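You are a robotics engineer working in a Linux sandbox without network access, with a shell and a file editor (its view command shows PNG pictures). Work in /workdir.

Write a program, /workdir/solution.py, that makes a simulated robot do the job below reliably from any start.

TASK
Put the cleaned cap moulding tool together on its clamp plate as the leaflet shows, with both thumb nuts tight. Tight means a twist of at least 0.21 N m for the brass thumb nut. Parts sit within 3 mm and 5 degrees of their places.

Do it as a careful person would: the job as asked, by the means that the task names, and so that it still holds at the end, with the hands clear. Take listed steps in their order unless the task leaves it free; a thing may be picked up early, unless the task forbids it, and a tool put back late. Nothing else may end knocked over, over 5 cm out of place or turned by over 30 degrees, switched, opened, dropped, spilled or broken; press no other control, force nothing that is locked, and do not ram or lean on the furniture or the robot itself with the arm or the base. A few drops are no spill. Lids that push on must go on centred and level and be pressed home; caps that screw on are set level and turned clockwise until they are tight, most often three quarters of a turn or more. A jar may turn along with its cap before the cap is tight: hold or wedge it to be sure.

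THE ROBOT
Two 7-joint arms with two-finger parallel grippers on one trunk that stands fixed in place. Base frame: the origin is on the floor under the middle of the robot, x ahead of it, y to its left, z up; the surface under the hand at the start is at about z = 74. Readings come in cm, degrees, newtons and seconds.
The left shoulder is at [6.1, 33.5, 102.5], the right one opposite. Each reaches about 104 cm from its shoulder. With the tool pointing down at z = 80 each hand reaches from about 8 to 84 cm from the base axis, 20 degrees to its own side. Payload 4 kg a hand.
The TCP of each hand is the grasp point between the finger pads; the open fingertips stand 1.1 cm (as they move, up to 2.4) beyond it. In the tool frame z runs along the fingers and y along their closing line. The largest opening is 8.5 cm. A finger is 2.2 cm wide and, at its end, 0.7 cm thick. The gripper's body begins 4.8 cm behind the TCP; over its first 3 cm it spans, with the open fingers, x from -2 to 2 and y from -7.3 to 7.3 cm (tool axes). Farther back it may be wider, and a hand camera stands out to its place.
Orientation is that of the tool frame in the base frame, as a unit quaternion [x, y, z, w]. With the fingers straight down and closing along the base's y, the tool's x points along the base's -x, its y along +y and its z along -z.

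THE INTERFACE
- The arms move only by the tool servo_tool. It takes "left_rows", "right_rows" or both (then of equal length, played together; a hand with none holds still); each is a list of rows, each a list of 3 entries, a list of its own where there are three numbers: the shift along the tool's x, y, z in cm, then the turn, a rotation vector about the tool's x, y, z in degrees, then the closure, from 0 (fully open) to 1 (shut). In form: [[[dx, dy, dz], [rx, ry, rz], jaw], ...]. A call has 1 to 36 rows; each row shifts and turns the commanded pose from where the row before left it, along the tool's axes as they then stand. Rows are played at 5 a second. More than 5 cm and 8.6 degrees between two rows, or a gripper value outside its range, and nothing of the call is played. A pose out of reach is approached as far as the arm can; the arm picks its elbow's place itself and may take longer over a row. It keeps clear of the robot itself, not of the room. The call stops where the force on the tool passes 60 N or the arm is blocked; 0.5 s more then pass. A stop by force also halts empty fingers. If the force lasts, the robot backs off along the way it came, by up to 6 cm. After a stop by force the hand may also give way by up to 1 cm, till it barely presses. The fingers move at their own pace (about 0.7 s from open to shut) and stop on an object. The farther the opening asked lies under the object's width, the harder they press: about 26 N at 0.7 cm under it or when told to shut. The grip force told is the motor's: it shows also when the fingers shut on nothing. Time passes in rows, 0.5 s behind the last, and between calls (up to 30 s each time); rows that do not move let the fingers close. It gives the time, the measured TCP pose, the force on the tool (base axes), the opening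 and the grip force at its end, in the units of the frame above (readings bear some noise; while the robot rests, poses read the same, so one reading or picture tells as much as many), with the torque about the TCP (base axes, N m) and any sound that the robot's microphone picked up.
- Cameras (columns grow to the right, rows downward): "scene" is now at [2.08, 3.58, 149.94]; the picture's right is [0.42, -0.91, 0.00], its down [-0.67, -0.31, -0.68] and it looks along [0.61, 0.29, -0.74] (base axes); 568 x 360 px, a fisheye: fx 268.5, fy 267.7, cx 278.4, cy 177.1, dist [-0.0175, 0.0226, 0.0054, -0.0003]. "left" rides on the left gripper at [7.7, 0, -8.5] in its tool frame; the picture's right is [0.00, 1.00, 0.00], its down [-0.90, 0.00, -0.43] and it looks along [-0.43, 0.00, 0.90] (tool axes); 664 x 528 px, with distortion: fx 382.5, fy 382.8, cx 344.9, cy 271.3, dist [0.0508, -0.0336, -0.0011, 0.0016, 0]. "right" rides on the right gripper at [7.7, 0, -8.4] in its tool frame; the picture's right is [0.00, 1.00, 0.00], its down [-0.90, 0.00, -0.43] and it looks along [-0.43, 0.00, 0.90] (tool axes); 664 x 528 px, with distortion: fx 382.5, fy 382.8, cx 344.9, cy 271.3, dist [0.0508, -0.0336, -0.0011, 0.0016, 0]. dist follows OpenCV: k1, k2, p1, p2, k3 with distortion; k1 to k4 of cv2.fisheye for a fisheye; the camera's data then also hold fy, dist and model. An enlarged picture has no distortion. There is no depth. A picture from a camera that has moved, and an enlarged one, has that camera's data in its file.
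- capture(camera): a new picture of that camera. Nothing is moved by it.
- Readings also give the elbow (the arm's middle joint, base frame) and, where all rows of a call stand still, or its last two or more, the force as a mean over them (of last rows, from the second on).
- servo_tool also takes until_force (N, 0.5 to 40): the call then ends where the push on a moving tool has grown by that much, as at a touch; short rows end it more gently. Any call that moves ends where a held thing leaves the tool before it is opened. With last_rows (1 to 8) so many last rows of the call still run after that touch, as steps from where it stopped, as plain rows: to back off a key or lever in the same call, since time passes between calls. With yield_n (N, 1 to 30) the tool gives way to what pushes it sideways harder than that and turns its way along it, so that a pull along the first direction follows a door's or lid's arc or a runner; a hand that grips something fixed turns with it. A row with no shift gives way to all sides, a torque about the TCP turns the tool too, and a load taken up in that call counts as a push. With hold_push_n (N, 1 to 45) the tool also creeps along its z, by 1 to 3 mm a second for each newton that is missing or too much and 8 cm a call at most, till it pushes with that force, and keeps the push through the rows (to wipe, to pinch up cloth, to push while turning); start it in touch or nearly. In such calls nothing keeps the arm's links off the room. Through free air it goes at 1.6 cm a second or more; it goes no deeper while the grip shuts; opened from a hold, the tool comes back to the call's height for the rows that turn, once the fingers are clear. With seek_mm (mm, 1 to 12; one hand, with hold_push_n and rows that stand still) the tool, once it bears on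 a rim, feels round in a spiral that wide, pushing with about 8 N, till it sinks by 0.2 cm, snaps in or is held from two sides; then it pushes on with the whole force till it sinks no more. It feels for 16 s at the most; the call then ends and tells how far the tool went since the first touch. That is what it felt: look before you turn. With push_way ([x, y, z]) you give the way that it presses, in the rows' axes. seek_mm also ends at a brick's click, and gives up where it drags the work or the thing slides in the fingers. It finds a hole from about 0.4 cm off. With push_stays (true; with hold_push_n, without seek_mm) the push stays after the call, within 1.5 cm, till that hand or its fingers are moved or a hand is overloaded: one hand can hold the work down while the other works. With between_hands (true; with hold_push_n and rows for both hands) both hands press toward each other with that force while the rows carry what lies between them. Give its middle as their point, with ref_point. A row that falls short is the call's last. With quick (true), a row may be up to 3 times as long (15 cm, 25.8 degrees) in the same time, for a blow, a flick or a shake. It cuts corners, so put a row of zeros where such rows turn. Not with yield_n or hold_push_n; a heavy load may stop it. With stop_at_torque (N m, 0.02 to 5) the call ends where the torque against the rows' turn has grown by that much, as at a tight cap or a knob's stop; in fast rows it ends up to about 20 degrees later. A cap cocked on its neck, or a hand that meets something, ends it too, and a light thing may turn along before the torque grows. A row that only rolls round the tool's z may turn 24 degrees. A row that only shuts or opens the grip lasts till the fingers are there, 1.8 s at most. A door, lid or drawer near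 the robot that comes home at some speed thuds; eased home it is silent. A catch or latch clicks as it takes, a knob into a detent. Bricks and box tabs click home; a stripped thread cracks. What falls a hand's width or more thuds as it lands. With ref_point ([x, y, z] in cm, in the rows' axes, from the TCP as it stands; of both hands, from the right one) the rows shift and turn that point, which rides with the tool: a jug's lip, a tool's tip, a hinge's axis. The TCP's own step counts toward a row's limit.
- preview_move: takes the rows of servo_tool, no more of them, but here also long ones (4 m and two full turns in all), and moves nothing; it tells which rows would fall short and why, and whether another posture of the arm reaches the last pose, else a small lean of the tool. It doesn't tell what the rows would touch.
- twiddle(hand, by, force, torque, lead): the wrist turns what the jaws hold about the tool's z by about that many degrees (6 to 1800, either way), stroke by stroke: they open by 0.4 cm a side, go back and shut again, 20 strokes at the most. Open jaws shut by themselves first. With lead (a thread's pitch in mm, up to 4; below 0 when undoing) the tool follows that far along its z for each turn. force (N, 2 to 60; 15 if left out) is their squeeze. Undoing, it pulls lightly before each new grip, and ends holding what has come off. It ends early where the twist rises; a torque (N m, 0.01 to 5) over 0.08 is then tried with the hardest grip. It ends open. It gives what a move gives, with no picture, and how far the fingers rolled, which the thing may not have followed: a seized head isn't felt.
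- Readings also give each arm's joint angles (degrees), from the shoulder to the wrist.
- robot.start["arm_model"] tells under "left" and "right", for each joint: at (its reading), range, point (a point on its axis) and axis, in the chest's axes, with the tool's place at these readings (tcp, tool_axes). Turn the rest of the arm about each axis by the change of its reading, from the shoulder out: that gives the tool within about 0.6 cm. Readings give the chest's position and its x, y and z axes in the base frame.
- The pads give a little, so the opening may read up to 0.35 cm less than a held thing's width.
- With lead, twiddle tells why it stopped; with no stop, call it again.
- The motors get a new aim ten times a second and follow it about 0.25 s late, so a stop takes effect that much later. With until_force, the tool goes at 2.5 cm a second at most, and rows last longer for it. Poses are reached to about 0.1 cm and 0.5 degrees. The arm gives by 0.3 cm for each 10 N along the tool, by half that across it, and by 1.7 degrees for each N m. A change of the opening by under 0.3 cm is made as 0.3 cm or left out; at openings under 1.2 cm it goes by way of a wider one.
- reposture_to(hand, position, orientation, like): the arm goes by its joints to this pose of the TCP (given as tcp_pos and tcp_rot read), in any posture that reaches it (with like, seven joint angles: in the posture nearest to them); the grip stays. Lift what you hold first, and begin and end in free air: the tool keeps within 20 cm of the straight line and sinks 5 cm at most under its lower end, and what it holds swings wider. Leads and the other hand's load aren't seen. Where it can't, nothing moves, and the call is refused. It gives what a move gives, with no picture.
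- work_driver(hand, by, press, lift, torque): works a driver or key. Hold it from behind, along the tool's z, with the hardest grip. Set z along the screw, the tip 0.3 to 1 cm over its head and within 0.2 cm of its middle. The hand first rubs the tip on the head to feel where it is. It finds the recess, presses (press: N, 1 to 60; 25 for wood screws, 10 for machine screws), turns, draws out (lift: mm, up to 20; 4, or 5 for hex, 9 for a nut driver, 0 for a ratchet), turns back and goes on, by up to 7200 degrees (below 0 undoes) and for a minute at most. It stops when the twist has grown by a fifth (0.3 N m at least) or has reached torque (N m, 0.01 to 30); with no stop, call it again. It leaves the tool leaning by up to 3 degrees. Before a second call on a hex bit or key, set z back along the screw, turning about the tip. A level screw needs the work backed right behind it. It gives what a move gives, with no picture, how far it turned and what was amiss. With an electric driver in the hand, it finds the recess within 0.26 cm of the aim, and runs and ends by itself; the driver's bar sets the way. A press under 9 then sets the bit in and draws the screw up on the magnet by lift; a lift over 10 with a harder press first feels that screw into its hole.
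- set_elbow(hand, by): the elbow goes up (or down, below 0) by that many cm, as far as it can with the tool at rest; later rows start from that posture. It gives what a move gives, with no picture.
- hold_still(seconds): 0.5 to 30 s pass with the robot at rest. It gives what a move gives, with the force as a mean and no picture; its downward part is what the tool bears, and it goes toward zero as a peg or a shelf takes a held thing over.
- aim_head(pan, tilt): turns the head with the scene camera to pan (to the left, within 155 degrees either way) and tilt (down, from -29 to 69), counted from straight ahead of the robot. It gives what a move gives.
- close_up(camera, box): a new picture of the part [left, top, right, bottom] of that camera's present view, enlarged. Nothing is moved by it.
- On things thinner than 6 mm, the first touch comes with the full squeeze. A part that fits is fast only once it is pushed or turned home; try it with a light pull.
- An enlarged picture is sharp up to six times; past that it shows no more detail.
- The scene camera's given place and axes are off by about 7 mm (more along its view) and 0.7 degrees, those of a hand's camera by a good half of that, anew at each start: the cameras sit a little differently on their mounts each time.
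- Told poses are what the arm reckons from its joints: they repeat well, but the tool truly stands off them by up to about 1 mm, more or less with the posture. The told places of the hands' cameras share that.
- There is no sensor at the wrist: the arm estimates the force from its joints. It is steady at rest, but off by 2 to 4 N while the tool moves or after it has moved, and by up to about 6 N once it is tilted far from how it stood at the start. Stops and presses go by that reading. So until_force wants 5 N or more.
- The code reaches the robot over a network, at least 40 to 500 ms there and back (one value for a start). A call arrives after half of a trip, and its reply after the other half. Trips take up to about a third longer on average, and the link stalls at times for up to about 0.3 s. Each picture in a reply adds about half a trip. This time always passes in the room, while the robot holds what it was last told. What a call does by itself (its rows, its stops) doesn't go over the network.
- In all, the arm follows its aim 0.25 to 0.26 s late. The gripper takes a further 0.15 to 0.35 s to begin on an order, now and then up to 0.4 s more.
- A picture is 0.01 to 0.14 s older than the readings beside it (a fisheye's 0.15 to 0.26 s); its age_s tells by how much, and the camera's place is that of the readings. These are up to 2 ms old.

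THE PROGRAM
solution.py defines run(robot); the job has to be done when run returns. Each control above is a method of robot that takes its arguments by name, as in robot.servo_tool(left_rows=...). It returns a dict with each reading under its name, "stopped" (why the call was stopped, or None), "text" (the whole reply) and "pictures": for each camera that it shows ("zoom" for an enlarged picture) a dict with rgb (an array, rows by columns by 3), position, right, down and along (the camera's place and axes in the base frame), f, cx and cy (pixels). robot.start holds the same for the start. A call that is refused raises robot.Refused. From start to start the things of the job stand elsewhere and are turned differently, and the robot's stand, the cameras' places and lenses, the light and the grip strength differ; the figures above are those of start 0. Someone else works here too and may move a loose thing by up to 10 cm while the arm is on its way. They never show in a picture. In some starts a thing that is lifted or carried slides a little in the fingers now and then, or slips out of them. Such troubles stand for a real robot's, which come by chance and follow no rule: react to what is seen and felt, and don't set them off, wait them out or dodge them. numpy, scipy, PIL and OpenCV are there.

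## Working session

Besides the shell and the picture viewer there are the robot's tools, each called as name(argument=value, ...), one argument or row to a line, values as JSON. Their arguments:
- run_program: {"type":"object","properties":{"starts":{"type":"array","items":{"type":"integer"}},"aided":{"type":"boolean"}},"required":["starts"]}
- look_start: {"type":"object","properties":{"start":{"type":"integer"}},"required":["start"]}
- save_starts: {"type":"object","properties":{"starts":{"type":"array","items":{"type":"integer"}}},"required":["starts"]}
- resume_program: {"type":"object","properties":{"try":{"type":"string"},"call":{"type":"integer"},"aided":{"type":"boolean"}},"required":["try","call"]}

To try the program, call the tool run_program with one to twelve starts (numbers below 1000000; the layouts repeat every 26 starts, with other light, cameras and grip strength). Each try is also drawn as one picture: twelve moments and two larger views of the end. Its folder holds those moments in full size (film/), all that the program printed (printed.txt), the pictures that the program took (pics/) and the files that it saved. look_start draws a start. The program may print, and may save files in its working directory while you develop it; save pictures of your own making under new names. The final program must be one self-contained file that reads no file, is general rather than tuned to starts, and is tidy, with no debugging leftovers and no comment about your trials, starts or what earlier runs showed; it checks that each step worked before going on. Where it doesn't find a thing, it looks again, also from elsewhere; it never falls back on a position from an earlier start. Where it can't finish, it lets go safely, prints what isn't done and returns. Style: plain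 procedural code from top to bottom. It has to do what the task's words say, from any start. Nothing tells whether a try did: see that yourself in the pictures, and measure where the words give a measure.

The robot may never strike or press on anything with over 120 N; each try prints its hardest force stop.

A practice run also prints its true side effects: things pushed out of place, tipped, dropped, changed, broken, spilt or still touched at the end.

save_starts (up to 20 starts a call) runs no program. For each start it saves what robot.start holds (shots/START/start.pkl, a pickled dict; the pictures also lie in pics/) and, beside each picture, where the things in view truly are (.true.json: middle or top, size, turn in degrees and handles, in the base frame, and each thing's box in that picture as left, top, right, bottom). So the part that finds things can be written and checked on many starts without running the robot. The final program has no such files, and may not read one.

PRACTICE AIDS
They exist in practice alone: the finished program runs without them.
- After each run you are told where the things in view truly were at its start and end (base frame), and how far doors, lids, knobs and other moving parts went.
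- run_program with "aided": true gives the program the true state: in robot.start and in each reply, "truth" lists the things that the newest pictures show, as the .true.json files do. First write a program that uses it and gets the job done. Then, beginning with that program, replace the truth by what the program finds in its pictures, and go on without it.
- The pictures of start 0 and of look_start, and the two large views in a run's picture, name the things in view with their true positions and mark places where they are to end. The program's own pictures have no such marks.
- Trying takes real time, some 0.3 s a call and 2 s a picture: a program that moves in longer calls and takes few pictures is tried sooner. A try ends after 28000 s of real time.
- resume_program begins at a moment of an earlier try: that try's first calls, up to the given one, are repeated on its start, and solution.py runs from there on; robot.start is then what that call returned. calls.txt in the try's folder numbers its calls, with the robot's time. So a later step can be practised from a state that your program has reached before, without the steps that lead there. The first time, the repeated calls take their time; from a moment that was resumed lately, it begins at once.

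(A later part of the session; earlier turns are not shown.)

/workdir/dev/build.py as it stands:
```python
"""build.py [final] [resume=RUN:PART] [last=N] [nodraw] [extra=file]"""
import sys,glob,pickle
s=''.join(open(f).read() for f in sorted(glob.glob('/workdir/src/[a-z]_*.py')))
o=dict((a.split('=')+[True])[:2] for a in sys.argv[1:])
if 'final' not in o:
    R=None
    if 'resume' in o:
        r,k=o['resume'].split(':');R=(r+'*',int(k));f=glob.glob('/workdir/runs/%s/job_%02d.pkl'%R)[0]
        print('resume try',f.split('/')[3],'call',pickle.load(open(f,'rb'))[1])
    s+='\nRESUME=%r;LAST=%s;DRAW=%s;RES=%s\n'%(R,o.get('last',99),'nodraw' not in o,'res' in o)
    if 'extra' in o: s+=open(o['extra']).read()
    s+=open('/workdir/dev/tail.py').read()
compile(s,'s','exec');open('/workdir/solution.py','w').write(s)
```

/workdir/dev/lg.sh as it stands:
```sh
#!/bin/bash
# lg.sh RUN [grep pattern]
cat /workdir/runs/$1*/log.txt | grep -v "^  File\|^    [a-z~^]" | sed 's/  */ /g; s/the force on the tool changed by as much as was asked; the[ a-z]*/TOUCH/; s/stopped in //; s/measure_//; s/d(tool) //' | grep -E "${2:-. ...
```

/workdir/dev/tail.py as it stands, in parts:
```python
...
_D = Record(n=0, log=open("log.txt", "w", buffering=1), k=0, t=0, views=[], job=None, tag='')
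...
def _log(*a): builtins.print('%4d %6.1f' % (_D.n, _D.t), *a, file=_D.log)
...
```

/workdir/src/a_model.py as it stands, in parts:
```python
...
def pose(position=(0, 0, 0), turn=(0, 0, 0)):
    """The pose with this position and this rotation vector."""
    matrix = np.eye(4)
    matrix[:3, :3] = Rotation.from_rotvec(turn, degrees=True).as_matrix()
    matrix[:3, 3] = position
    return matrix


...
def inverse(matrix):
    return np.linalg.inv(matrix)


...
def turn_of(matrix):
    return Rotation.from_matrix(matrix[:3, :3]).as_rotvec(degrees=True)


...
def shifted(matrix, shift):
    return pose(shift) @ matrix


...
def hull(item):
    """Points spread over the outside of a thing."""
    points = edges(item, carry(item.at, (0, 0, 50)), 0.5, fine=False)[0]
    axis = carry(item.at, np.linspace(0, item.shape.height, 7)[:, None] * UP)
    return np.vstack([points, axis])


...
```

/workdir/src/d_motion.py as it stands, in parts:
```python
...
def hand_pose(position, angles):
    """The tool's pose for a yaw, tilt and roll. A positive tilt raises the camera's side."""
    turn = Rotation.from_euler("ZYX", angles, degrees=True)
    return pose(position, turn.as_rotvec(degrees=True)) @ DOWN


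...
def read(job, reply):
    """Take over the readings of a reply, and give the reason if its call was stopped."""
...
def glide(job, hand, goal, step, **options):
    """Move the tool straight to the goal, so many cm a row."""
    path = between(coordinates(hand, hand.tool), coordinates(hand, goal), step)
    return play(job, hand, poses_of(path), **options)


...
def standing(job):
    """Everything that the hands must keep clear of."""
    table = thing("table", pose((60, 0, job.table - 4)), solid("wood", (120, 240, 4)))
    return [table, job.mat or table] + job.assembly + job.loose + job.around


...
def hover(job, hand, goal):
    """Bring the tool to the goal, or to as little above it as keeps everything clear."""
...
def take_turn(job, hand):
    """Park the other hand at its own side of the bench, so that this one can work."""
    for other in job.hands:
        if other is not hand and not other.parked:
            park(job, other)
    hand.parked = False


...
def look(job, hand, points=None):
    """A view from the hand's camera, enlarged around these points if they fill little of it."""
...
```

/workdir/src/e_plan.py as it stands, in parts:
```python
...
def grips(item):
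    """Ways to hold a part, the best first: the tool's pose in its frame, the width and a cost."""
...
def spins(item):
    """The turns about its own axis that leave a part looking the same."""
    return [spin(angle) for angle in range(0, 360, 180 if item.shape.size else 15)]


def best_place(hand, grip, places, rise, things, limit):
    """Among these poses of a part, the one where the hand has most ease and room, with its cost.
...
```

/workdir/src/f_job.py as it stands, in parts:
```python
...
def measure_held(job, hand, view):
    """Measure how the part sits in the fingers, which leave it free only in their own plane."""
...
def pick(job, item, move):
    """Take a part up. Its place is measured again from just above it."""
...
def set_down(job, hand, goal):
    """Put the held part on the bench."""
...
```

```bash
cd /workdir; dev/lg.sh 012
```

```text
 303 0.0 == part 16 cavity insert -3.6 cpu 1
 306 609.4 rest 0.5 err [ 0.01 -0.05 0.01] [ 0. -0. -0.] [0.8 1.7 0.3]
 307 612.3 rest 2 err [ 0.01 -0.05 0. ] [ 0. -0. -0.] [0.8 1.7 0.3]
 308 614.2 step [ 0. 0. -2.] 5 0 err [ 0. -0.04 0. ] [-0.08 0.08 -0. ] [ 0. 1.3 -0.4]
 309 616.1 rest 1 err [-0.01 -0.03 0.03] [ 0. -0. -0.] [ 0. 1.3 -0.4]
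 310 618.0 step [0. 0. 2.] 5 0 err [-0.02 -0.07 0.03] [ 0. -0. -0.] [-0.2 1.4 -3.1]
 311 619.9 step [ 0. 0. -2.] 5 0 err [ 0. -0.05 -0.05] [-0.08 0.08 -0. ] [0.6 1.7 1. ]
 312 621.8 rest 1 err [-0.01 -0.04 0. ] [ 0. -0. -0.] [0.7 1.7 1. ]
 313 623.6 step [0. 0. 2.] 5 0 err [0. 0.05 0.01] [-0. -0. 0.08] [ 0.8 -0.5 -1.2]
 314 625.6 step [ 0. 0. -2.] 5 0 err [ 0.01 -0.03 0.01] [-0.08 0.08 -0. ] [-0.5 1.2 1.6]
 315 627.5 rest 1 err [ 0.01 -0.01 0.03] [ 0. -0. -0.] [-0.5 1.2 1.6]
 316 629.6 step [0. 0. 2.] 5 0 err [-0.03 -0.02 0.03] [-0. -0. 0.08] [ 0.8 0.3 -3.1]
 317 633.0 step [ 0. 0. -2.] 10 3 err [ 0.02 -0.06 0.01] [ 0. -0. -0.] [0.6 2. 0.3]
 318 636.5 step [0. 0. 2.] 10 3 err [-0.04 -0.03 0.03] [ 0. -0. -0.] [-0.5 0.6 -2.6]
 319 640.0 step [ 0. 0. -2.] 10 3 err [-0.04 -0.01 0.03] [ 0. -0. -0.] [ 0.8 2.4 -0.4]
 320 643.5 step [0. 0. 2.] 10 3 err [ 0.01 -0.02 0.01] [ 0. -0. -0.] [ 1.4 0.7 -2.5]
 321 644.5 step [0.05 0. 0. ] 1 0 err [-0.04 -0.02 0. ] [ 0. -0. -0.] [ 1.4 0.7 -2.5]
 322 645.6 step [0.05 0. 0. ] 1 0 err [-0. 0.04 0. ] [ 0. -0. -0.] [-0.2 -0.1 -2.5]
 323 646.7 step [0.05 0. 0. ] 1 0 err [-0.05 0.03 -0.01] [ 0. -0. -0.] [-0.2 -0.1 -2.4]
 324 647.8 step [0.05 0. 0. ] 1 0 err [ 0.03 -0.05 -0.01] [ 0. -0. -0.] [ 0. 0. -2.7]
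 325 648.9 step [0.05 0. 0. ] 1 0 err [-0.02 -0.03 0. ] [ 0. -0. -0.] [ 0. -0.1 -2.7]
 326 649.9 step [0.05 0. 0. ] 1 0 err [-0.07 -0.03 -0.01] [ 0. -0. -0.] [-0.1 -0.1 -2.7]
 327 651.0 step [0. 0. 0.] 1 0 err [-0.07 -0.03 -0.01] [ 0. -0. -0.] [ 0. -0.1 -2.7]
 328 652.1 step [0. 0. 0.] 1 0 err [-0.07 -0.03 -0.01] [ 0. -0. -0.] [ 0. 0. -2.7]
 329 653.1 step [0. 0. 0.] 1 0 err [-0.07 -0.03 -0.01] [ 0. -0. -0.] [ 0. 0. -2.7]
 330 654.2 step [ 0. -0.03 0. ] 1 0 err [-0.07 -0. -0.01] [ 0. -0. -0.] [-0.1 0. -2.7]
 331 655.3 step [ 0. -0.03 0. ] 1 0 err [-0.01 -0.09 0.01] [ 0. -0. -0.] [ 0.8 1. -1.5]
 332 656.4 step [ 0. -0.03 0. ] 1 0 err [-0.02 -0.05 0.02] [ 0. -0. -0.] [ 0.9 1. -1.5]
 333 657.5 step [ 0. -0.03 0. ] 1 0 err [-0.02 -0.02 0.01] [ 0. -0. -0.] [ 0.9 1.1 -1.5]
 334 658.5 step [ 0. 0. -0.2] 1 0 err [-0.03 -0.01 -0. ] [ 0. -0. -0.] [ 1.4 0.5 -1.1]
 335 659.6 step [ 0. 0. -0.2] 1 0 err [-0.01 -0.02 -0.01] [ 0. -0. -0.] [0.6 1.3 0. ]
 336 660.7 step [ 0. 0. -0.2] 1 0 err [-0.02 -0.02 -0.01] [-0.08 0.08 -0. ] [ 0.5 -0.7 -1.5]
 337 661.8 step [ 0. 0. -0.2] 1 0 err [-0.04 -0.01 -0.02] [ 0. -0. -0.] [ 0.2 0.9 -0.5]
 337 661.8 PICK cavity insert [ 55.72 -18.14 76.28] lean 0 right cost 0.0 [-75. 20.] -> [ 55.8 -18.5 79.1 -75. 20. 0. ]
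 340 666.2 fit locate cavity insert q0.92 [0.03 0.02 0.06] r [-0. -0.01 -0. ] px/cm 83
 345 674.9 gap 3.36 w 3.4 hold err [-0.05 0. 0.02] elbow [ 38. -41.79 128.3 ] J [-14.3, 52.6, -32.8, 88.4, 7.5, 46.6, 91.8]
 349 680.4 fit held cavity insert q0.82 [-0. 0.05 0.02] r [ 0.01 -0.08 0.01] px/cm 101
 349 680.4 gap 3.36 hold [-1.07 0.05 3.8 ]
 353 686.0 fit held cavity insert q0.80 [-0.01 -0.04 -0.02] r [-0.01 -0.13 -0.01] px/cm 101
 353 686.0 gap 3.36 hold [-1.09 0.01 3.78]
 357 691.8 fit held cavity insert q0.82 [0.01 0.01 0.03] r [0.01 0.03 0.01] px/cm 101
 357 691.8 gap 3.36 hold [-1.08 0.02 3.81]
 359 697.0 release cavity insert in frame [-21.26 8.43 -0.02] F [0.6 0. 0.1] gap 3.36
 361 700.8 PICK cavity insert [ 55.8 -18.17 76.28] lean 0 right cost 0.0 [-90. -0.] -> [ 55.8 -18.2 78.9 -90. -0. 0. ]
 364 704.4 fit locate cavity insert q0.73 [-0.04 0.04 0.04] r [-0.01 0.02 0. ] px/cm 80
 369 713.3 gap 3.4 w 3.4 hold err [0.06 0. 0.04] elbow [ 36.38 -30.41 131.5 ] J [5.9, 46.7, -17.7, 89.8, 17.8, 46.2, 59.0]
 373 718.5 fit held cavity insert q0.69 [-0.08 -0.04 0.07] r [ 0. 0.06 -0. ] px/cm 103
 373 718.5 gap 3.4 hold [-0.02 -0.04 3.75]
 377 724.4 fit held cavity insert q0.67 [-0.09 0.02 -0.03] r [-0.02 -0.48 -0. ] px/cm 103
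 377 724.4 gap 3.4 hold [-0.12 -0.02 3.72]
 379 728.0 servo_tool {} STOP row 5 (right hand): the held thing left the tool; the commanded pose is now the | F [0.3, 2.2, -1.4] M [-0.38, 0.06, 0.13] z [51.6, -30.15, 81.84] gap 1.96 | 
 379 728.0 Traceback (most recent call last):
 ~~~~^^^^^^^^^^^^^^^
 ~~~~~^^^^^^^^^^^^^^^^^^^^^^^^^^^^^^^^^^
<run_path>.Trouble: the cavity insert slipped out of the fingers
 379 728.0 PRINT ERR Trouble('the cavity insert slipped out of the fingers')
 379 728.0 end cpu 2
```

```bash
cd /workdir; cat > dev/x2.py <<'E'
def fit_part(job,name,seat,entry):
    hand=job.hands[0];take_turn(job,hand)
    hover(job,hand,hand_pose((64,-20,90),(-120,10,0)))
    aim=hand.tool.copy()
    def step(d,r,n):
        nonlocal aim
        for i in range(n): aim=aim@pose(d,r)
        read(job,job.robot.servo_tool(right_rows=[[list(d),list(r),hand.jaw]]*n))
        _log('step',d,r,n,'err',hand.tool[:3,3]-aim[:3,3],turn_of(hand.tool@inverse(aim)),_D.reply['right_joint angles'])
    if job.robot.start['left_tcp_pos'][0]<99:
      for i in range(2):
        step((0,0,.4),(0,0,0),5);step((0,0,0),(.2,0,0),1);step((0,0,0),(0,.2,0),1);step((0,0,0),(0,0,.2),1);step((0,0,-.4),(0,0,0),5);step((0,0,0),(-.2,-.2,-.2),1)
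    for name in ('cavity insert','locating ring'):
      item=min([i for i in job.loose if i.name==name],key=lambda i:abs(i.at[0,3]-57))
      try:
        g=[g for g in grips(item) if g.tilt==0][0]
        src,_=best_place(hand,g,[(item.at@t,0) for t in spins(item)],5,[o for o in standing(job) if o is not item],99)
        m=Record(hand=hand,grip=g,goal=src,cost=0,source=inverse(item.at)@src)
        pick(job,item,m);glide(job,hand,shifted(hand.tool,(0,0,4)),1);T=hand.tool
        for k in range(5):
            for j in range(2): glide(job,hand,shifted(T,(-12,-4,0)),3);glide(job,hand,T,3)
            measure_held(job,hand,look(job,hand,hull(item)));_log('gap',hand.gap,'hold',hand.hold[:3,3])
        set_down(job,hand,src)
      except Trouble as e: _log(e)
    job.robot.aim_head(pan=0,tilt=-29);job.robot.capture(camera='scene')
E
python dev/build.py extra=dev/x2.py last=1
```

```text
(no output)
```

run_program(
  starts=[2,4],
)

```text
start 2: the program ran to its end; ended at 243 s after 128 calls; force stops 0; side effects: none; picture: runs/013_start2/film.png
truly, at the start (base frame, cm): ejector plate middle [53.7, 28.5, 76.5], turned -90.0 degrees; retainer plate middle [52.2, 3.0, 76.4], turned -90.0 degrees; core plate middle [63.2, 28.5, 76.8], turned -90.0 degrees; cavity plate middle [73.0, 28.5, 77.0], turned -90.0 degrees; riser block middle [55.7, 15.9, 77.2], turned -5.0 degrees; ejector pin middle [74.0, -19.9, 78.4], turned -90.0 degrees; return spring middle [74.4, -10.5, 76.3], turned 167.0 degrees; core insert middle [60.5, -11.7, 76.2], turned 6.0 degrees; stripper ring middle [70.1, -25.2, 75.6], turned 126.0 degrees; cavity insert middle [60.4, -19.9, 76.2], turned -90.0 degrees; riser block middle [54.9, -14.0, 77.2], turned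 27.0 degrees; ejector pin middle [74.0, -30.7, 78.4], turned -90.0 degrees; return spring middle [74.0, -25.3, 76.3], turned -90.0 degrees; core insert middle [67.2, -19.9, 76.2], turned -90.0 degrees; stripper ring middle [43.3, -37.8, 74.4], turned 13.0 degrees; cavity insert middle [83.1, -23.5, 75.0], turned -166.0 degrees
truly, at the end (base frame, cm): ejector plate middle [53.7, 28.5, 76.5], turned -90.0 degrees; core plate middle [63.2, 28.5, 76.8], turned -90.0 degrees; cavity plate middle [73.0, 28.5, 77.0], turned -90.0 degrees; ejector pin middle [74.0, -19.9, 78.4], turned -90.0 degrees; stripper ring middle [70.1, -25.2, 75.6], turned 126.0 degrees; cavity insert middle [60.3, -19.9, 76.2], turned -90.0 degrees; riser block middle [54.9, -14.0, 77.2], turned 27.0 degrees; ejector pin middle [74.0, -30.7, 78.4], turned -90.0 degrees; return spring middle [74.0, -25.3, 76.3], turned -90.0 degrees; core insert middle [67.2, -19.9, 76.2], turned -90.0 degrees; stripper ring middle [43.3, -37.8, 74.4], turned 13.0 degrees; locating ring middle [60.3, -25.2, 75.7], turned -90.0 degrees; brass thumb nut middle [50.6, -22.7, 75.9], turned 42.0 degrees; blue t-shirt middle [59.3, -47.1, 78.6], its own corners (two of the hem, then the upper outer ends) [[63.6, -37.3, 74.2], [61.8, -40.5, 74.1], [55.4, -37.4, 77.1], [56.8, -37.5, 74.4]], the middle of its top edge [57.2, -52.9, 81.9], 12% lying open; green kit board middle [62.2, 3.0, 75.2], turned -90.0 degrees; moulding tool leaflet middle [89.2, 3.0, 87.3], turned -90.0 degrees

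start 4: the program ran to its end; ended at 199 s after 128 calls; force stops 0; side effects: none; picture: runs/013_start4/film.png
truly, at the start (base frame, cm): ejector plate middle [58.7, 28.5, 76.5], turned -90.0 degrees; retainer plate middle [57.2, 3.0, 76.4], turned -90.0 degrees; core plate middle [68.2, 28.5, 76.8], turned -90.0 degrees; cavity plate middle [78.0, 28.5, 77.0], turned -90.0 degrees; riser block middle [59.0, 13.6, 77.2], turned 76.0 degrees; ejector pin middle [79.0, -19.9, 78.4], turned -90.0 degrees; return spring middle [76.7, 14.6, 76.3], turned -148.0 degrees; core insert middle [63.1, -17.6, 76.2], turned 130.0 degrees; stripper ring middle [57.8, -25.3, 75.6], turned 138.0 degrees; cavity insert middle [66.0, -25.7, 76.2], turned 3.0 degrees; riser block middle [57.2, -9.8, 77.2], turned -90.0 degrees; ejector pin middle [79.0, -30.7, 78.4], turned -90.0 degrees; return spring middle [76.6, -23.6, 76.3], turned -30.0 degrees; core insert middle [72.2, -23.5, 76.2], turned -142.0 degrees; stripper ring middle [83.1, -37.5, 74.4], turned -122.0 degrees; cavity insert middle [49.8, -32.4, 75.0], turned 93.0 degrees
truly, at the end (base frame, cm): ejector plate middle [58.7, 28.5, 76.5], turned -90.0 degrees; core plate middle [68.2, 28.5, 76.8], turned -90.0 degrees; cavity plate middle [78.0, 28.5, 77.0], turned -90.0 degrees; core insert middle [63.1, -17.6, 76.2], turned 130.0 degrees; stripper ring middle [57.8, -25.3, 75.6], turned 138.0 degrees; cavity insert middle [66.0, -25.7, 76.2], turned 3.0 degrees; riser block middle [57.2, -9.8, 77.2], turned -90.0 degrees; core insert middle [72.2, -23.5, 76.2], turned -142.0 degrees; cavity insert middle [50.0, -32.4, 75.0], turned 92.0 degrees; locating ring middle [55.5, -15.1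, 75.7], turned -162.0 degrees; brass thumb nut middle [58.6, -19.9, 75.9], turned -90.0 degrees; green kit board middle [67.2, 3.0, 75.2], turned -90.0 degrees; clamp plate middle [69.2, 3.0, 80.6], turned -90.0 degrees; moulding tool leaflet middle [94.5, 1.8, 87.3], turned -90.0 degrees
```

```bash
cd /workdir; dev/lg.sh 013_start2 "step|gap|slip|STOP|PICK"; dev/lg.sh 013_start4 "gap|slip|STOP|PICK"
```

```text
 39 86.3 step (0, 0, 0.4) (0, 0, 0) 5 err [0. 0.01 0.01] [-0. 0. -0.] [-4.2, 45.2, -24.8, 75.4, 12.1, 55.7, 41.2]
 40 87.3 step (0, 0, 0) (0.2, 0, 0) 1 err [ 0. -0.01 0.06] [ 0.06 -0.21 -0.03] [-4.2, 45.2, -24.8, 75.4, 12.1, 55.7, 41.2]
 41 88.4 step (0, 0, 0) (0, 0.2, 0) 1 err [ 0. -0.01 0.05] [-0.12 -0.11 -0.03] [-4.2, 45.2, -24.8, 75.4, 12.1, 55.7, 41.2]
 42 89.5 step (0, 0, 0) (0, 0, 0.2) 1 err [ 0. -0.01 0.05] [-0.13 -0.14 0.17] [-4.2, 45.2, -24.8, 75.4, 12.1, 55.7, 41.2]
 43 91.3 step (0, 0, -0.4) (0, 0, 0) 5 err [-0.03 -0.02 0.03] [-0.13 -0.14 0.17] [-4.7, 43.6, -25.2, 74.5, 11.6, 58.1, 41.6]
 44 92.3 step (0, 0, 0) (-0.2, -0.2, -0.2) 1 err [-0.02 -0.02 -0.01] [ 0.16 -0.04 0. ] [-4.7, 43.7, -25.2, 74.5, 11.6, 58.1, 41.6]
 45 94.2 step (0, 0, 0.4) (0, 0, 0) 5 err [-0.02 -0.04 0. ] [ 0.16 -0.04 0. ] [-4.2, 45.2, -24.7, 75.4, 12.1, 55.6, 41.2]
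 46 95.2 step (0, 0, 0) (0.2, 0, 0) 1 err [-0.02 -0.05 0.05] [ 0.06 -0.21 -0.03] [-4.2, 45.1, -24.7, 75.5, 12.0, 55.6, 41.3]
 47 96.3 step (0, 0, 0) (0, 0.2, 0) 1 err [-0.02 -0.05 0.04] [-0.12 -0.11 -0.03] [-4.2, 45.1, -24.7, 75.5, 12.0, 55.6, 41.3]
 48 97.4 step (0, 0, 0) (0, 0, 0.2) 1 err [-0.02 -0.05 0.04] [-0.13 -0.14 0.17] [-4.2, 45.1, -24.7, 75.5, 12.0, 55.6, 41.3]
 49 99.2 step (0, 0, -0.4) (0, 0, 0) 5 err [-0.01 -0.04 0.01] [-0.13 -0.14 0.17] [-4.7, 43.6, -25.1, 74.5, 11.5, 58.0, 41.7]
 50 100.2 step (0, 0, 0) (-0.2, -0.2, -0.2) 1 err [-0.01 -0.05 0. ] [ 0.16 -0.04 0. ] [-4.7, 43.6, -25.1, 74.5, 11.5, 58.1, 41.7]
 50 100.2 PICK cavity insert [ 60.38 -19.96 76.27] lean 0 right cost 0.0 [-90. -0.] -> [ 60.4 -20. 78.9 -90. -0. 0. ]
 58 113.0 gap 3.41 w 3.4 hold err [-0.02 0. 0.1 ] elbow [ 39.09 -33.79 128.49] J [-0.3, 52.2, -25.2, 79.9, 24.7, 53.1, 59.0]
 64 124.2 gap 3.41 hold [-0. -0.03 3.79]
 69 134.1 gap 3.41 hold [0. 0.05 3.78]
 74 143.9 gap 3.41 hold [-0.01 0.01 3.77]
 79 152.4 gap 3.41 hold [-0.03 0.01 3.74]
 84 161.5 gap 3.41 hold [0. 0.05 3.8 ]
 86 166.7 release cavity insert in frame [-22.96 3.78 0.11] F [1.8 1.2 1.2] gap 3.41
 88 170.4 PICK locating ring [ 60.4 -25.36 75.74] lean 0 right cost 0.0 [-90. -0.] -> [ 60.4 -25.4 77.8 -90. -0. -0. ]
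 96 181.9 gap 3.19 w 3.2 hold err [-0.06 0. 0.01] elbow [ 38.91 -37.19 128.27] J [-6.2, 52.4, -25.4, 82.4, 25.6, 51.0, 63.4]
 102 191.5 gap 3.19 hold [-0.08 0.05 2.58]
 107 200.7 gap 3.19 hold [-0.07 0.02 2.59]
 112 210.5 gap 3.19 hold [-0.05 0.01 2.57]
 117 220.7 gap 3.19 hold [-0.04 0.01 2.61]
 122 231.7 gap 3.19 hold [-0.07 0.04 2.6 ]
 124 236.9 release locating ring in frame [-28.36 3.81 0.2 ] F [0.4 0.4 2.5] gap 3.19
 50 85.6 PICK cavity insert [ 49.88 -32.35 75.03] lean 0 right cost 0.0 [-90. -0.] -> [ 49.9 -32.3 77.7 -90. -0. -0. ]
 58 96.4 gap 3.4 w 3.4 hold err [-0.02 0. 0.07] elbow [ 32.8 -38.91 134.4 ] J [-11.3, 40.9, -17.8, 107.6, 20.9, 34.2, 70.5]
 64 104.5 gap 3.4 hold [-0.01 0.04 3.74]
 69 111.3 gap 3.4 hold [-0.04 0.04 3.72]
 74 118.1 gap 3.4 hold [-0.01 0.05 3.74]
 79 125.7 gap 3.4 hold [-0.05 -0. 3.76]
 84 133.4 gap 3.4 hold [-0.04 0.01 3.76]
 86 140.1 release cavity insert in frame [-35.42 19.44 -1.2 ] F [-1.2 -1.4 1.7] gap 3.4
 88 143.1 PICK locating ring [ 55.45 -15.22 75.7 ] lean 0 right cost 0.0 [-91.1 0. ] -> [ 55.4 -15.2 77.8 -91.1 0. 0. ]
 96 152.7 gap 3.16 w 3.2 hold err [0. 0. 0.09] elbow [ 37.01 -28.41 130.63] J [9.5, 48.3, -17.5, 88.8, 18.6, 45.7, 54.3]
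 102 161.1 gap 3.16 hold [-0.02 0.02 2.69]
 107 168.0 gap 3.16 hold [-0.05 -0. 2.68]
 112 175.1 gap 3.16 hold [-0.05 0.02 2.66]
 117 181.8 gap 3.16 hold [-0.02 0.04 2.66]
 122 188.8 gap 3.16 hold [-0.03 0.13 2.64]
 124 193.5 release locating ring in frame [-18.15 13.7 0.06] F [ 0.4 -0.8 2.2] gap 3.13
```

```bash
cd /workdir; wc -l src/*.py dev/*.py dev/*.sh; cat src/a_model.py
```

```text
   324 src/a_model.py
   238 src/b_vision.py
   265 src/c_survey.py
   180 src/d_motion.py
   123 src/e_plan.py
   255 src/f_job.py
    13 dev/build.py
    38 dev/cal0.py
    23 dev/cal1.py
    27 dev/col.py
     8 dev/data.py
    23 dev/e1.py
    32 dev/e2.py
    14 dev/e3.py
    14 dev/e4.py
    12 dev/ed.py
    20 dev/fing.py
    28 dev/fing2.py
     7 dev/fits.py
    12 dev/geo.py
    19 dev/leaf.py
    58 dev/lib0.py
    58 dev/lib1.py
    55 dev/meas.py
    24 dev/meas2.py
    26 dev/meas3.py
    31 dev/meas4.py
    20 dev/mont.py
     7 dev/t1.py
    21 dev/t2.py
    21 dev/t3.py
     4 dev/t4.py
    27 dev/t5.py
    82 dev/tail.py
    38 dev/tp.py
    23 dev/tv.py
    60 dev/vis0.py
    32 dev/x1.py
    25 dev/x2.py
     3 dev/lg.sh
  2290 total
"""Assemble the cap moulding tool on its clamp plate, in the leaflet's order.

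The hand cameras survey the bench and are calibrated on the plates and on the
fingertips. Each part is then measured where it lies, again in the fingers, and
against its seat, before it is lowered under a force guard and checked.
Lengths are in cm and angles in degrees. A pose is a 4 x 4 matrix; a part's own
frame has its origin in the middle of its underside and z pointing up.
"""
from functools import lru_cache
from itertools import product
from types import SimpleNamespace as Record

import cv2
import numpy as np
from scipy.spatial.transform import Rotation

# ---------------------------------------------------------------- the parts


def solid(tint, size=None, tiers=(), holes=(), bevel=0.0, grip=None, two_way=False):
    """A block (size) or a turned part (tiers of radius, foot, top), less its holes.

    A hole is x, y, radius, foot, top. The grip is the band (foot, top) that the
    fingers take. A two-way part may be fitted either way up.
    """
    if size:
        half, height = np.array(size[:2]) / 2, size[2]
    else:
        half, height = np.full(2, max(tier[0] for tier in tiers)), tiers[-1][2]
    return Record(tint=tint, size=size, tiers=tiers, holes=holes, bevel=bevel, grip=grip,
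                  two_way=two_way, half=half, height=height,
                  radius=float(np.hypot(np.hypot(*half) if size else half[0], height / 2)))


def pair(x, y, radius, foot, top):
    return [(x, y, radius, foot, top), (-x, -y, radius, foot, top)]


SHAPES = {
    "mat": solid("mat", (74, 31, 1.2)),
    "leaflet": solid("steel", (43, 0.6, 30)),
    "clamp plate": solid("steel", (24, 7.6, 1.4), bevel=0.1),
    "pillar": solid("steel", tiers=[(0.6, 0, 7.0), (0.39, 7.35, 9.3)], bevel=0.08),
    "guide pin": solid("steel", tiers=[(0.4, 0, 3.8)], bevel=0.18),
    "dowel": solid("steel", tiers=[(0.3, 0, 0.8)], bevel=0.15),
    "pin holder": solid("shade", tiers=[(1.3, 0, 1.2)], holes=[(0, 0, 0.88, 0, 1.2)],
                        two_way=True),
    "bush holder": solid("shade", tiers=[(1.0, 0, 1.2)], holes=[(0, 0, 0.59, 0, 1.2)],
                         two_way=True),
    "riser block": solid("blue", (3, 5.6, 4), grip=(2.0, 4), two_way=True,
                         holes=[(0, 0, 0.63, 0, 4)] + pair(0, 1.9, 0.33, 0, 4)),
    "ejector plate": solid("black", (14.4, 5, 1), grip=(0, 1),
                           holes=pair(6, 0, 0.43, 0, 1) + pair(3.6, 0, 0.84, 0.5, 1)),
    "ejector pin": solid("steel", tiers=[(0.8, 0, 0.48), (0.4, 0.48, 6.5)], bevel=0.18,
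                         grip=(3.8, 6.5)),
    "retainer plate": solid("red", (14.4, 5, 0.8), grip=(0, 0.8), two_way=True,
                            holes=pair(6, 0, 0.425, 0, 0.8) + pair(3.6, 0, 0.445, 0, 0.8)),
    "return spring": solid("green", tiers=[(0.745, 0, 2.05)], holes=[(0, 0, 0.48, 0, 2.05)],
                           grip=(0.6, 2.05), two_way=True),
    "core plate": solid("steel", (21, 5.6, 1.6), grip=(0, 1.6),
                        holes=pair(9, 0, 0.62, 0, 1.6) + pair(3.6, 0, 1.33, 0.9, 1.6)
                        + pair(3.6, 0, 0.44, 0, 0.9)),
    "core insert": solid("steel", tiers=[(1.3, 0, 0.7), (0.9, 0.7, 2.1)], bevel=0.14,
                         holes=[(0, 0, 0.43, 0, 2.1)], grip=(0.75, 2.1)),
    "stripper ring": solid("copper", tiers=[(1.35, 0, 0.9)], holes=[(0, 0, 0.935, 0, 0.9)],
                           bevel=0.08, grip=(0, 0.9), two_way=True),
    "cavity plate": solid("brass", (21, 5.6, 2), grip=(0, 2),
                          holes=pair(9, 0, 0.62, 0, 2) + pair(3.6, 0, 1.43, 0, 2)
                          + [(0, 0, 0.52, 0, 2)]),
    "sprue bush": solid("steel", tiers=[(0.5, 0, 1.8), (0.8, 1.8, 3.3)], bevel=0.135,
                        holes=[(0, 0, 0.21, 0, 3.3)], grip=(1.8, 3.3)),
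    "cavity insert": solid("black", tiers=[(1.39, 0, 1.08), (1.7, 1.08, 2.04)], bevel=0.08,
                           holes=[(0, 0, 0.95, 0, 0.7)], grip=(1.08, 2.04)),
    "locating ring": solid("blue", tiers=[(1.6, 0, 1.05)], holes=[(0, 0, 0.836, 0, 1.05)],
                           bevel=0.06, grip=(0, 1.05), two_way=True),
    "thumb nut": solid("brass", tiers=[(0.8, 0, 0.48), (1.48, 0.48, 1.52)], bevel=0.08,
                       holes=[(0, 0, 0.43, 0, 1.52)], grip=(0.48, 1.52)),
}

# What stands on the clamp plate from the start: name and place in the plate's frame.
POSTS = ([("pillar", (x, 0, 1.4)) for x in (-9, 9)]
         + [("guide pin", (x, 0, 1.4)) for x in (-6, 6)]
         + [("dowel", (x, y, 1.4)) for x in (-9, 9) for y in (-1.9, 1.9)])

# The leaflet: part, its seats along the clamp plate, the height of its underside
# there, and the height at which it first meets what guides it.
STEPS = [
    ("riser block", (-9, 9), 1.4, 10.7),
    ("ejector plate", (0,), 1.4, 5.2),
    ("ejector pin", (-3.6, 3.6), 1.9, 2.4),
    ("retainer plate", (0,), 2.4, 8.4),
    ("return spring", (-6, 6), 3.2, 5.2),
    ("core plate", (0,), 5.4, 10.7),
    ("core insert", (-3.6, 3.6), 6.3, 8.4),
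    ("stripper ring", (-3.6, 3.6), 7.0, 8.4),
    ("cavity plate", (0,), 7.0, 10.7),
    ("sprue bush", (0,), 7.2, 9.0),
    ("cavity insert", (-3.6, 3.6), 7.92, 9.0),
    ("locating ring", (0,), 9.0, 10.5),
    ("thumb nut", (-9, 9), 9.0, 10.7),
]

# Colours as log(red / green), log(blue / green) and log(green), each less the mat's.
TINTS = {
    "mat": (0, 0, 0), "wood": (0.37, -0.2, 0), "steel": (0.2, 0.12, 0.05),
    "black": (0.21, 0.14, -0.95), "blue": (-0.15, 0.59, -0.4), "red": (1.08, 0.02, -0.6),
    "copper": (0.66, -0.39, -0.6), "brass": (0.4, -0.56, -0.1), "green": (-0.5, -0.37, -0.5),
    "shade": (-0.04, -0.02, -0.8),
}
LABEL = {tint: number for number, tint in enumerate(TINTS)}
UNSEEN = len(TINTS)

# ----------------------------------------------------------------- geometry

UP = np.array([0.0, 0.0, 1.0])


def pose(position=(0, 0, 0), turn=(0, 0, 0)):
    """The pose with this position and this rotation vector."""
    matrix = np.eye(4)
    matrix[:3, :3] = Rotation.from_rotvec(turn, degrees=True).as_matrix()
    matrix[:3, 3] = position
    return matrix


def spin(angle):
    return pose(turn=(0, 0, angle))


def inverse(matrix):
    return np.linalg.inv(matrix)


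def carry(matrix, points):
    return np.asarray(points, float) @ matrix[:3, :3].T + matrix[:3, 3]


def turn_of(matrix):
    return Rotation.from_matrix(matrix[:3, :3]).as_rotvec(degrees=True)


def lean_of(matrix):
    """The angle between a pose's z and the vertical."""
    return float(np.degrees(np.arccos(np.clip(matrix[2, 2], -1, 1))))


def shifted(matrix, shift):
    return pose(shift) @ matrix


def thing(name, at, shape=None):
    return Record(name=name, at=at, shape=shape or SHAPES[name])


def middle(item):
    return carry(item.at, (0, 0, item.shape.height / 2))


def moved(items, change):
    return [thing(item.name, change @ item.at, item.shape) for item in items]


def prism(side, z, foot, top):
    """Signed distance to an upright prism, from the signed distance to its side."""
    end = np.maximum(foot - z, z - top)
    return np.minimum(np.maximum(side, end), 0) + np.hypot(np.maximum(side, 0), np.maximum(end, 0))


def distance(item, points):
    """Signed distance from points to a thing's surface."""
    shape = item.shape
    x, y, z = ((points - item.at[:3, 3]) @ item.at[:3, :3]).astype(np.float32).T
    if shape.size:
        side = prism(np.abs(x) - shape.half[0], y, -shape.half[1], shape.half[1])
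        gap = prism(side, z, 0, shape.height)
    else:
        radius = np.hypot(x, y)
        tiers = [prism(radius - r, z, foot, top) for r, foot, top in shape.tiers]
        bevel = (radius - shape.tiers[-1][0] + z - shape.height + shape.bevel) * 0.707
        gap = np.min(tiers[:-1] + [np.maximum(tiers[-1], bevel)], axis=0)
    for hole_x, hole_y, r, foot, top in shape.holes:
        foot, top = (foot if foot > 0 else -9), (top if top < shape.height else top + 9)
        wall = np.hypot(x - hole_x, y - hole_y) - r
        gap = np.maximum(gap, -np.maximum(wall, np.maximum(foot - z - 0.03, z - top - 0.03)))
    return gap


def distances(items, points, limit):
    """For each point, the distance to the nearest of the things, up to the limit."""
    nearest = np.full(len(points), float(limit))
    low, high = points.min(0), points.max(0)
    for item in items:
        centre, reach = middle(item), item.shape.radius + limit
        if np.all(centre + reach > low) and np.all(centre - reach < high):
            near = np.flatnonzero(((points - centre) ** 2).sum(1) < reach ** 2)
            nearest[near] = np.minimum(nearest[near], distance(item, points[near]))
    return nearest


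def ring(x, y, z, radius, spacing):
    count = int(np.clip(2 * np.pi * radius / spacing, 12, 64))
    angle = np.arange(count) * 2 * np.pi / count
    cos, sin = np.cos(angle), np.sin(angle)
    return np.c_[x + radius * cos, y + radius * sin, z + 0 * cos], np.c_[-sin, cos, 0 * cos]


def line(start, end, spacing):
    start, way = np.array(start, float), np.subtract(end, start)
    length = np.linalg.norm(way)
    count = int(np.clip(length / spacing, 1, 60))
    along = (np.arange(count)[:, None] + 0.5) / count
    return start + along * way, np.tile(way / length, (count, 1))


def joined(curves):
    return np.vstack([curve[0] for curve in curves]), np.vstack([curve[1] for curve in curves])


def rims(foot, top, bevel, fine):
    """Inset and height of the edges around a side. From afar a bevel shows as one edge."""
    if bevel and fine:
        return [(0, foot), (0, top - bevel), (bevel, top)]
    return [(0, foot), (bevel / 2, top - bevel / 2)]


def edges(item, eye, spacing, fine=True):
    """Points and tangents along a thing's edges, and along its contour as seen from the eye."""
    shape, curves = item.shape, []
    eye = carry(inverse(item.at), eye)
    if shape.size:
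        signs = np.array([(-1, -1), (1, -1), (1, 1), (-1, 1)])
        for inset, z in rims(0, shape.height, shape.bevel, fine):
            corners = signs * (shape.half - inset)
            curves += [line((*a, z), (*b, z), spacing) for a, b in zip(corners, np.roll(corners, 1, 0))]
        curves += [line((*a, 0), (*a, shape.height - shape.bevel), spacing) for a in signs * shape.half]
    for r, foot, top in shape.tiers:
        bevel = shape.bevel if top == shape.height else 0
        curves += [ring(0, 0, z, r - inset, spacing) for inset, z in rims(foot, top, bevel, fine)]
        if np.hypot(*eye[:2]) > r:
            for side in (-1, 1):
                angle = np.arctan2(eye[1], eye[0]) + side * np.arccos(r / np.hypot(*eye[:2]))
                x, y = r * np.cos(angle), r * np.sin(angle)
                curves.append(line((x, y, foot), (x, y, top - bevel), spacing))
    for x, y, r, foot, top in shape.holes:
        curves += [ring(x, y, z, r, spacing) for z in (foot, top)]
    points, tangents = joined(curves)
    return carry(item.at, points), tangents @ item.at[:3, :3].T


def hull(item):
    """Points spread over the outside of a thing."""
    points = edges(item, carry(item.at, (0, 0, 50)), 0.5, fine=False)[0]
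    axis = carry(item.at, np.linspace(0, item.shape.height, 7)[:, None] * UP)
    return np.vstack([points, axis])


def resting(item, level):
    """The thing's pose, raised or lowered so that its lowest point is at that level."""
    return shifted(item.at, UP * (level - hull(item)[:, 2].min()))


# ----------------------------------------------------------------- the hand

CAMERA = np.array([7.7, 0, -8.5])
PAD_HALF, PAD_THICK, PAD_CORNER = 1.1, 0.65, 0.5


def tip_depth(gap):
    """How far the fingertips stand beyond the TCP at this opening."""
    return np.sqrt(5.71 ** 2 - (gap / 2 - 0.49) ** 2) - 3.18


def hand_blocks(gap):
    """The hand as blocks in the tool frame, fingers first; each is x, y and z from and to."""
    tip, pad = tip_depth(gap), gap / 2
    finger = [(-PAD_HALF, PAD_HALF, pad, pad + 0.7, tip - 3.75, tip),
              (-0.8, 0.8, pad + 0.7, pad + 1.45, tip - 3.75, tip - 0.55),
              (-1.4, 1.4, pad + 0.3, pad + 3.1, tip - 5.2, tip - 3.7),
              (-1.75, 1.75, min(pad, 1.5), pad + 3.3, tip - 6.6, tip - 4.5),
              (-1.75, 1.75, 1.5, max(pad + 3.3, 6.3), -8.6, tip - 6.2)]
    mirrored = [(x0, x1, -y1, -y0, z0, z1) for x0, x1, y0, y1, z0, z1 in finger]
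    body = [(-1.9, 1.9, -3.7, 3.7, -9, -4.8), (-3.7, 3.7, -3.7, 3.7, -15, -8.9),
            (3.7, 9.9, -1.4, 1.4, -11, -7.7), (-5.5, -3.7, -1.8, 1.8, -11.8, -7.9),
            (0, 8, -4.5, 4.5, -15, -12.4), (-4.7, 4.7, -4.7, 4.7, -30, -15)]
    return [block for both in zip(finger, mirrored) for block in both] + body


@lru_cache(maxsize=32)
def hand_points(gap, blocks=None):
    """Points spread over the hand, or over its first blocks, closest on the fingers."""
    points = []
    for number, block in enumerate(hand_blocks(gap)[:blocks]):
        spacing = 0.45 if number < 4 else 0.8 if number < 11 else 1.4
        spans = list(zip(block[::2], block[1::2]))
        axes = [np.linspace(a, b, int(np.ceil((b - a) / spacing)) + 1) for a, b in spans]
        grid = np.stack(np.meshgrid(*axes), -1).reshape(-1, 3)
        points.append(grid[((grid == block[::2]) | (grid == block[1::2])).any(1)])
    return np.vstack(points)


def finger_things(tool, gap):
    """The fingers as things, for what they hide from the hand's camera."""
    return [thing("finger", tool @ pose(((x0 + x1) / 2, (y0 + y1) / 2, z0)),
                  solid("black", (x1 - x0 + 0.06, y1 - y0 + 0.06, z1 - z0 + 0.03)))
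            for x0, x1, y0, y1, z0, z1 in hand_blocks(gap)[:8]]


def fingertip_edges(gap):
    """The contour of both fingertips in the tool frame, as the hand's camera sees it."""
    tip, curves = tip_depth(gap), []
    flat, bend = PAD_HALF - PAD_CORNER, tip - PAD_CORNER
    arc = np.radians(np.linspace(10, 80, 7))
    crest_x, crest_z = flat + 0.68 * PAD_CORNER, bend + 0.73 * PAD_CORNER
    for side in (-1, 1):
        inner, outer = side * gap / 2, side * (gap / 2 + PAD_THICK)
        curves += [line((-PAD_HALF, inner, bend), (-PAD_HALF, inner, tip - 3), 0.2),
                   line((flat, inner, tip), (-flat, inner, tip), 0.15),
                   line((crest_x, inner, crest_z), (crest_x, outer, crest_z), 0.07),
                   (np.c_[-flat - PAD_CORNER * np.cos(arc), inner + 0 * arc,
                          bend + PAD_CORNER * np.sin(arc)],
                    np.c_[np.sin(arc), 0 * arc, np.cos(arc)])]
    return joined(curves)
```

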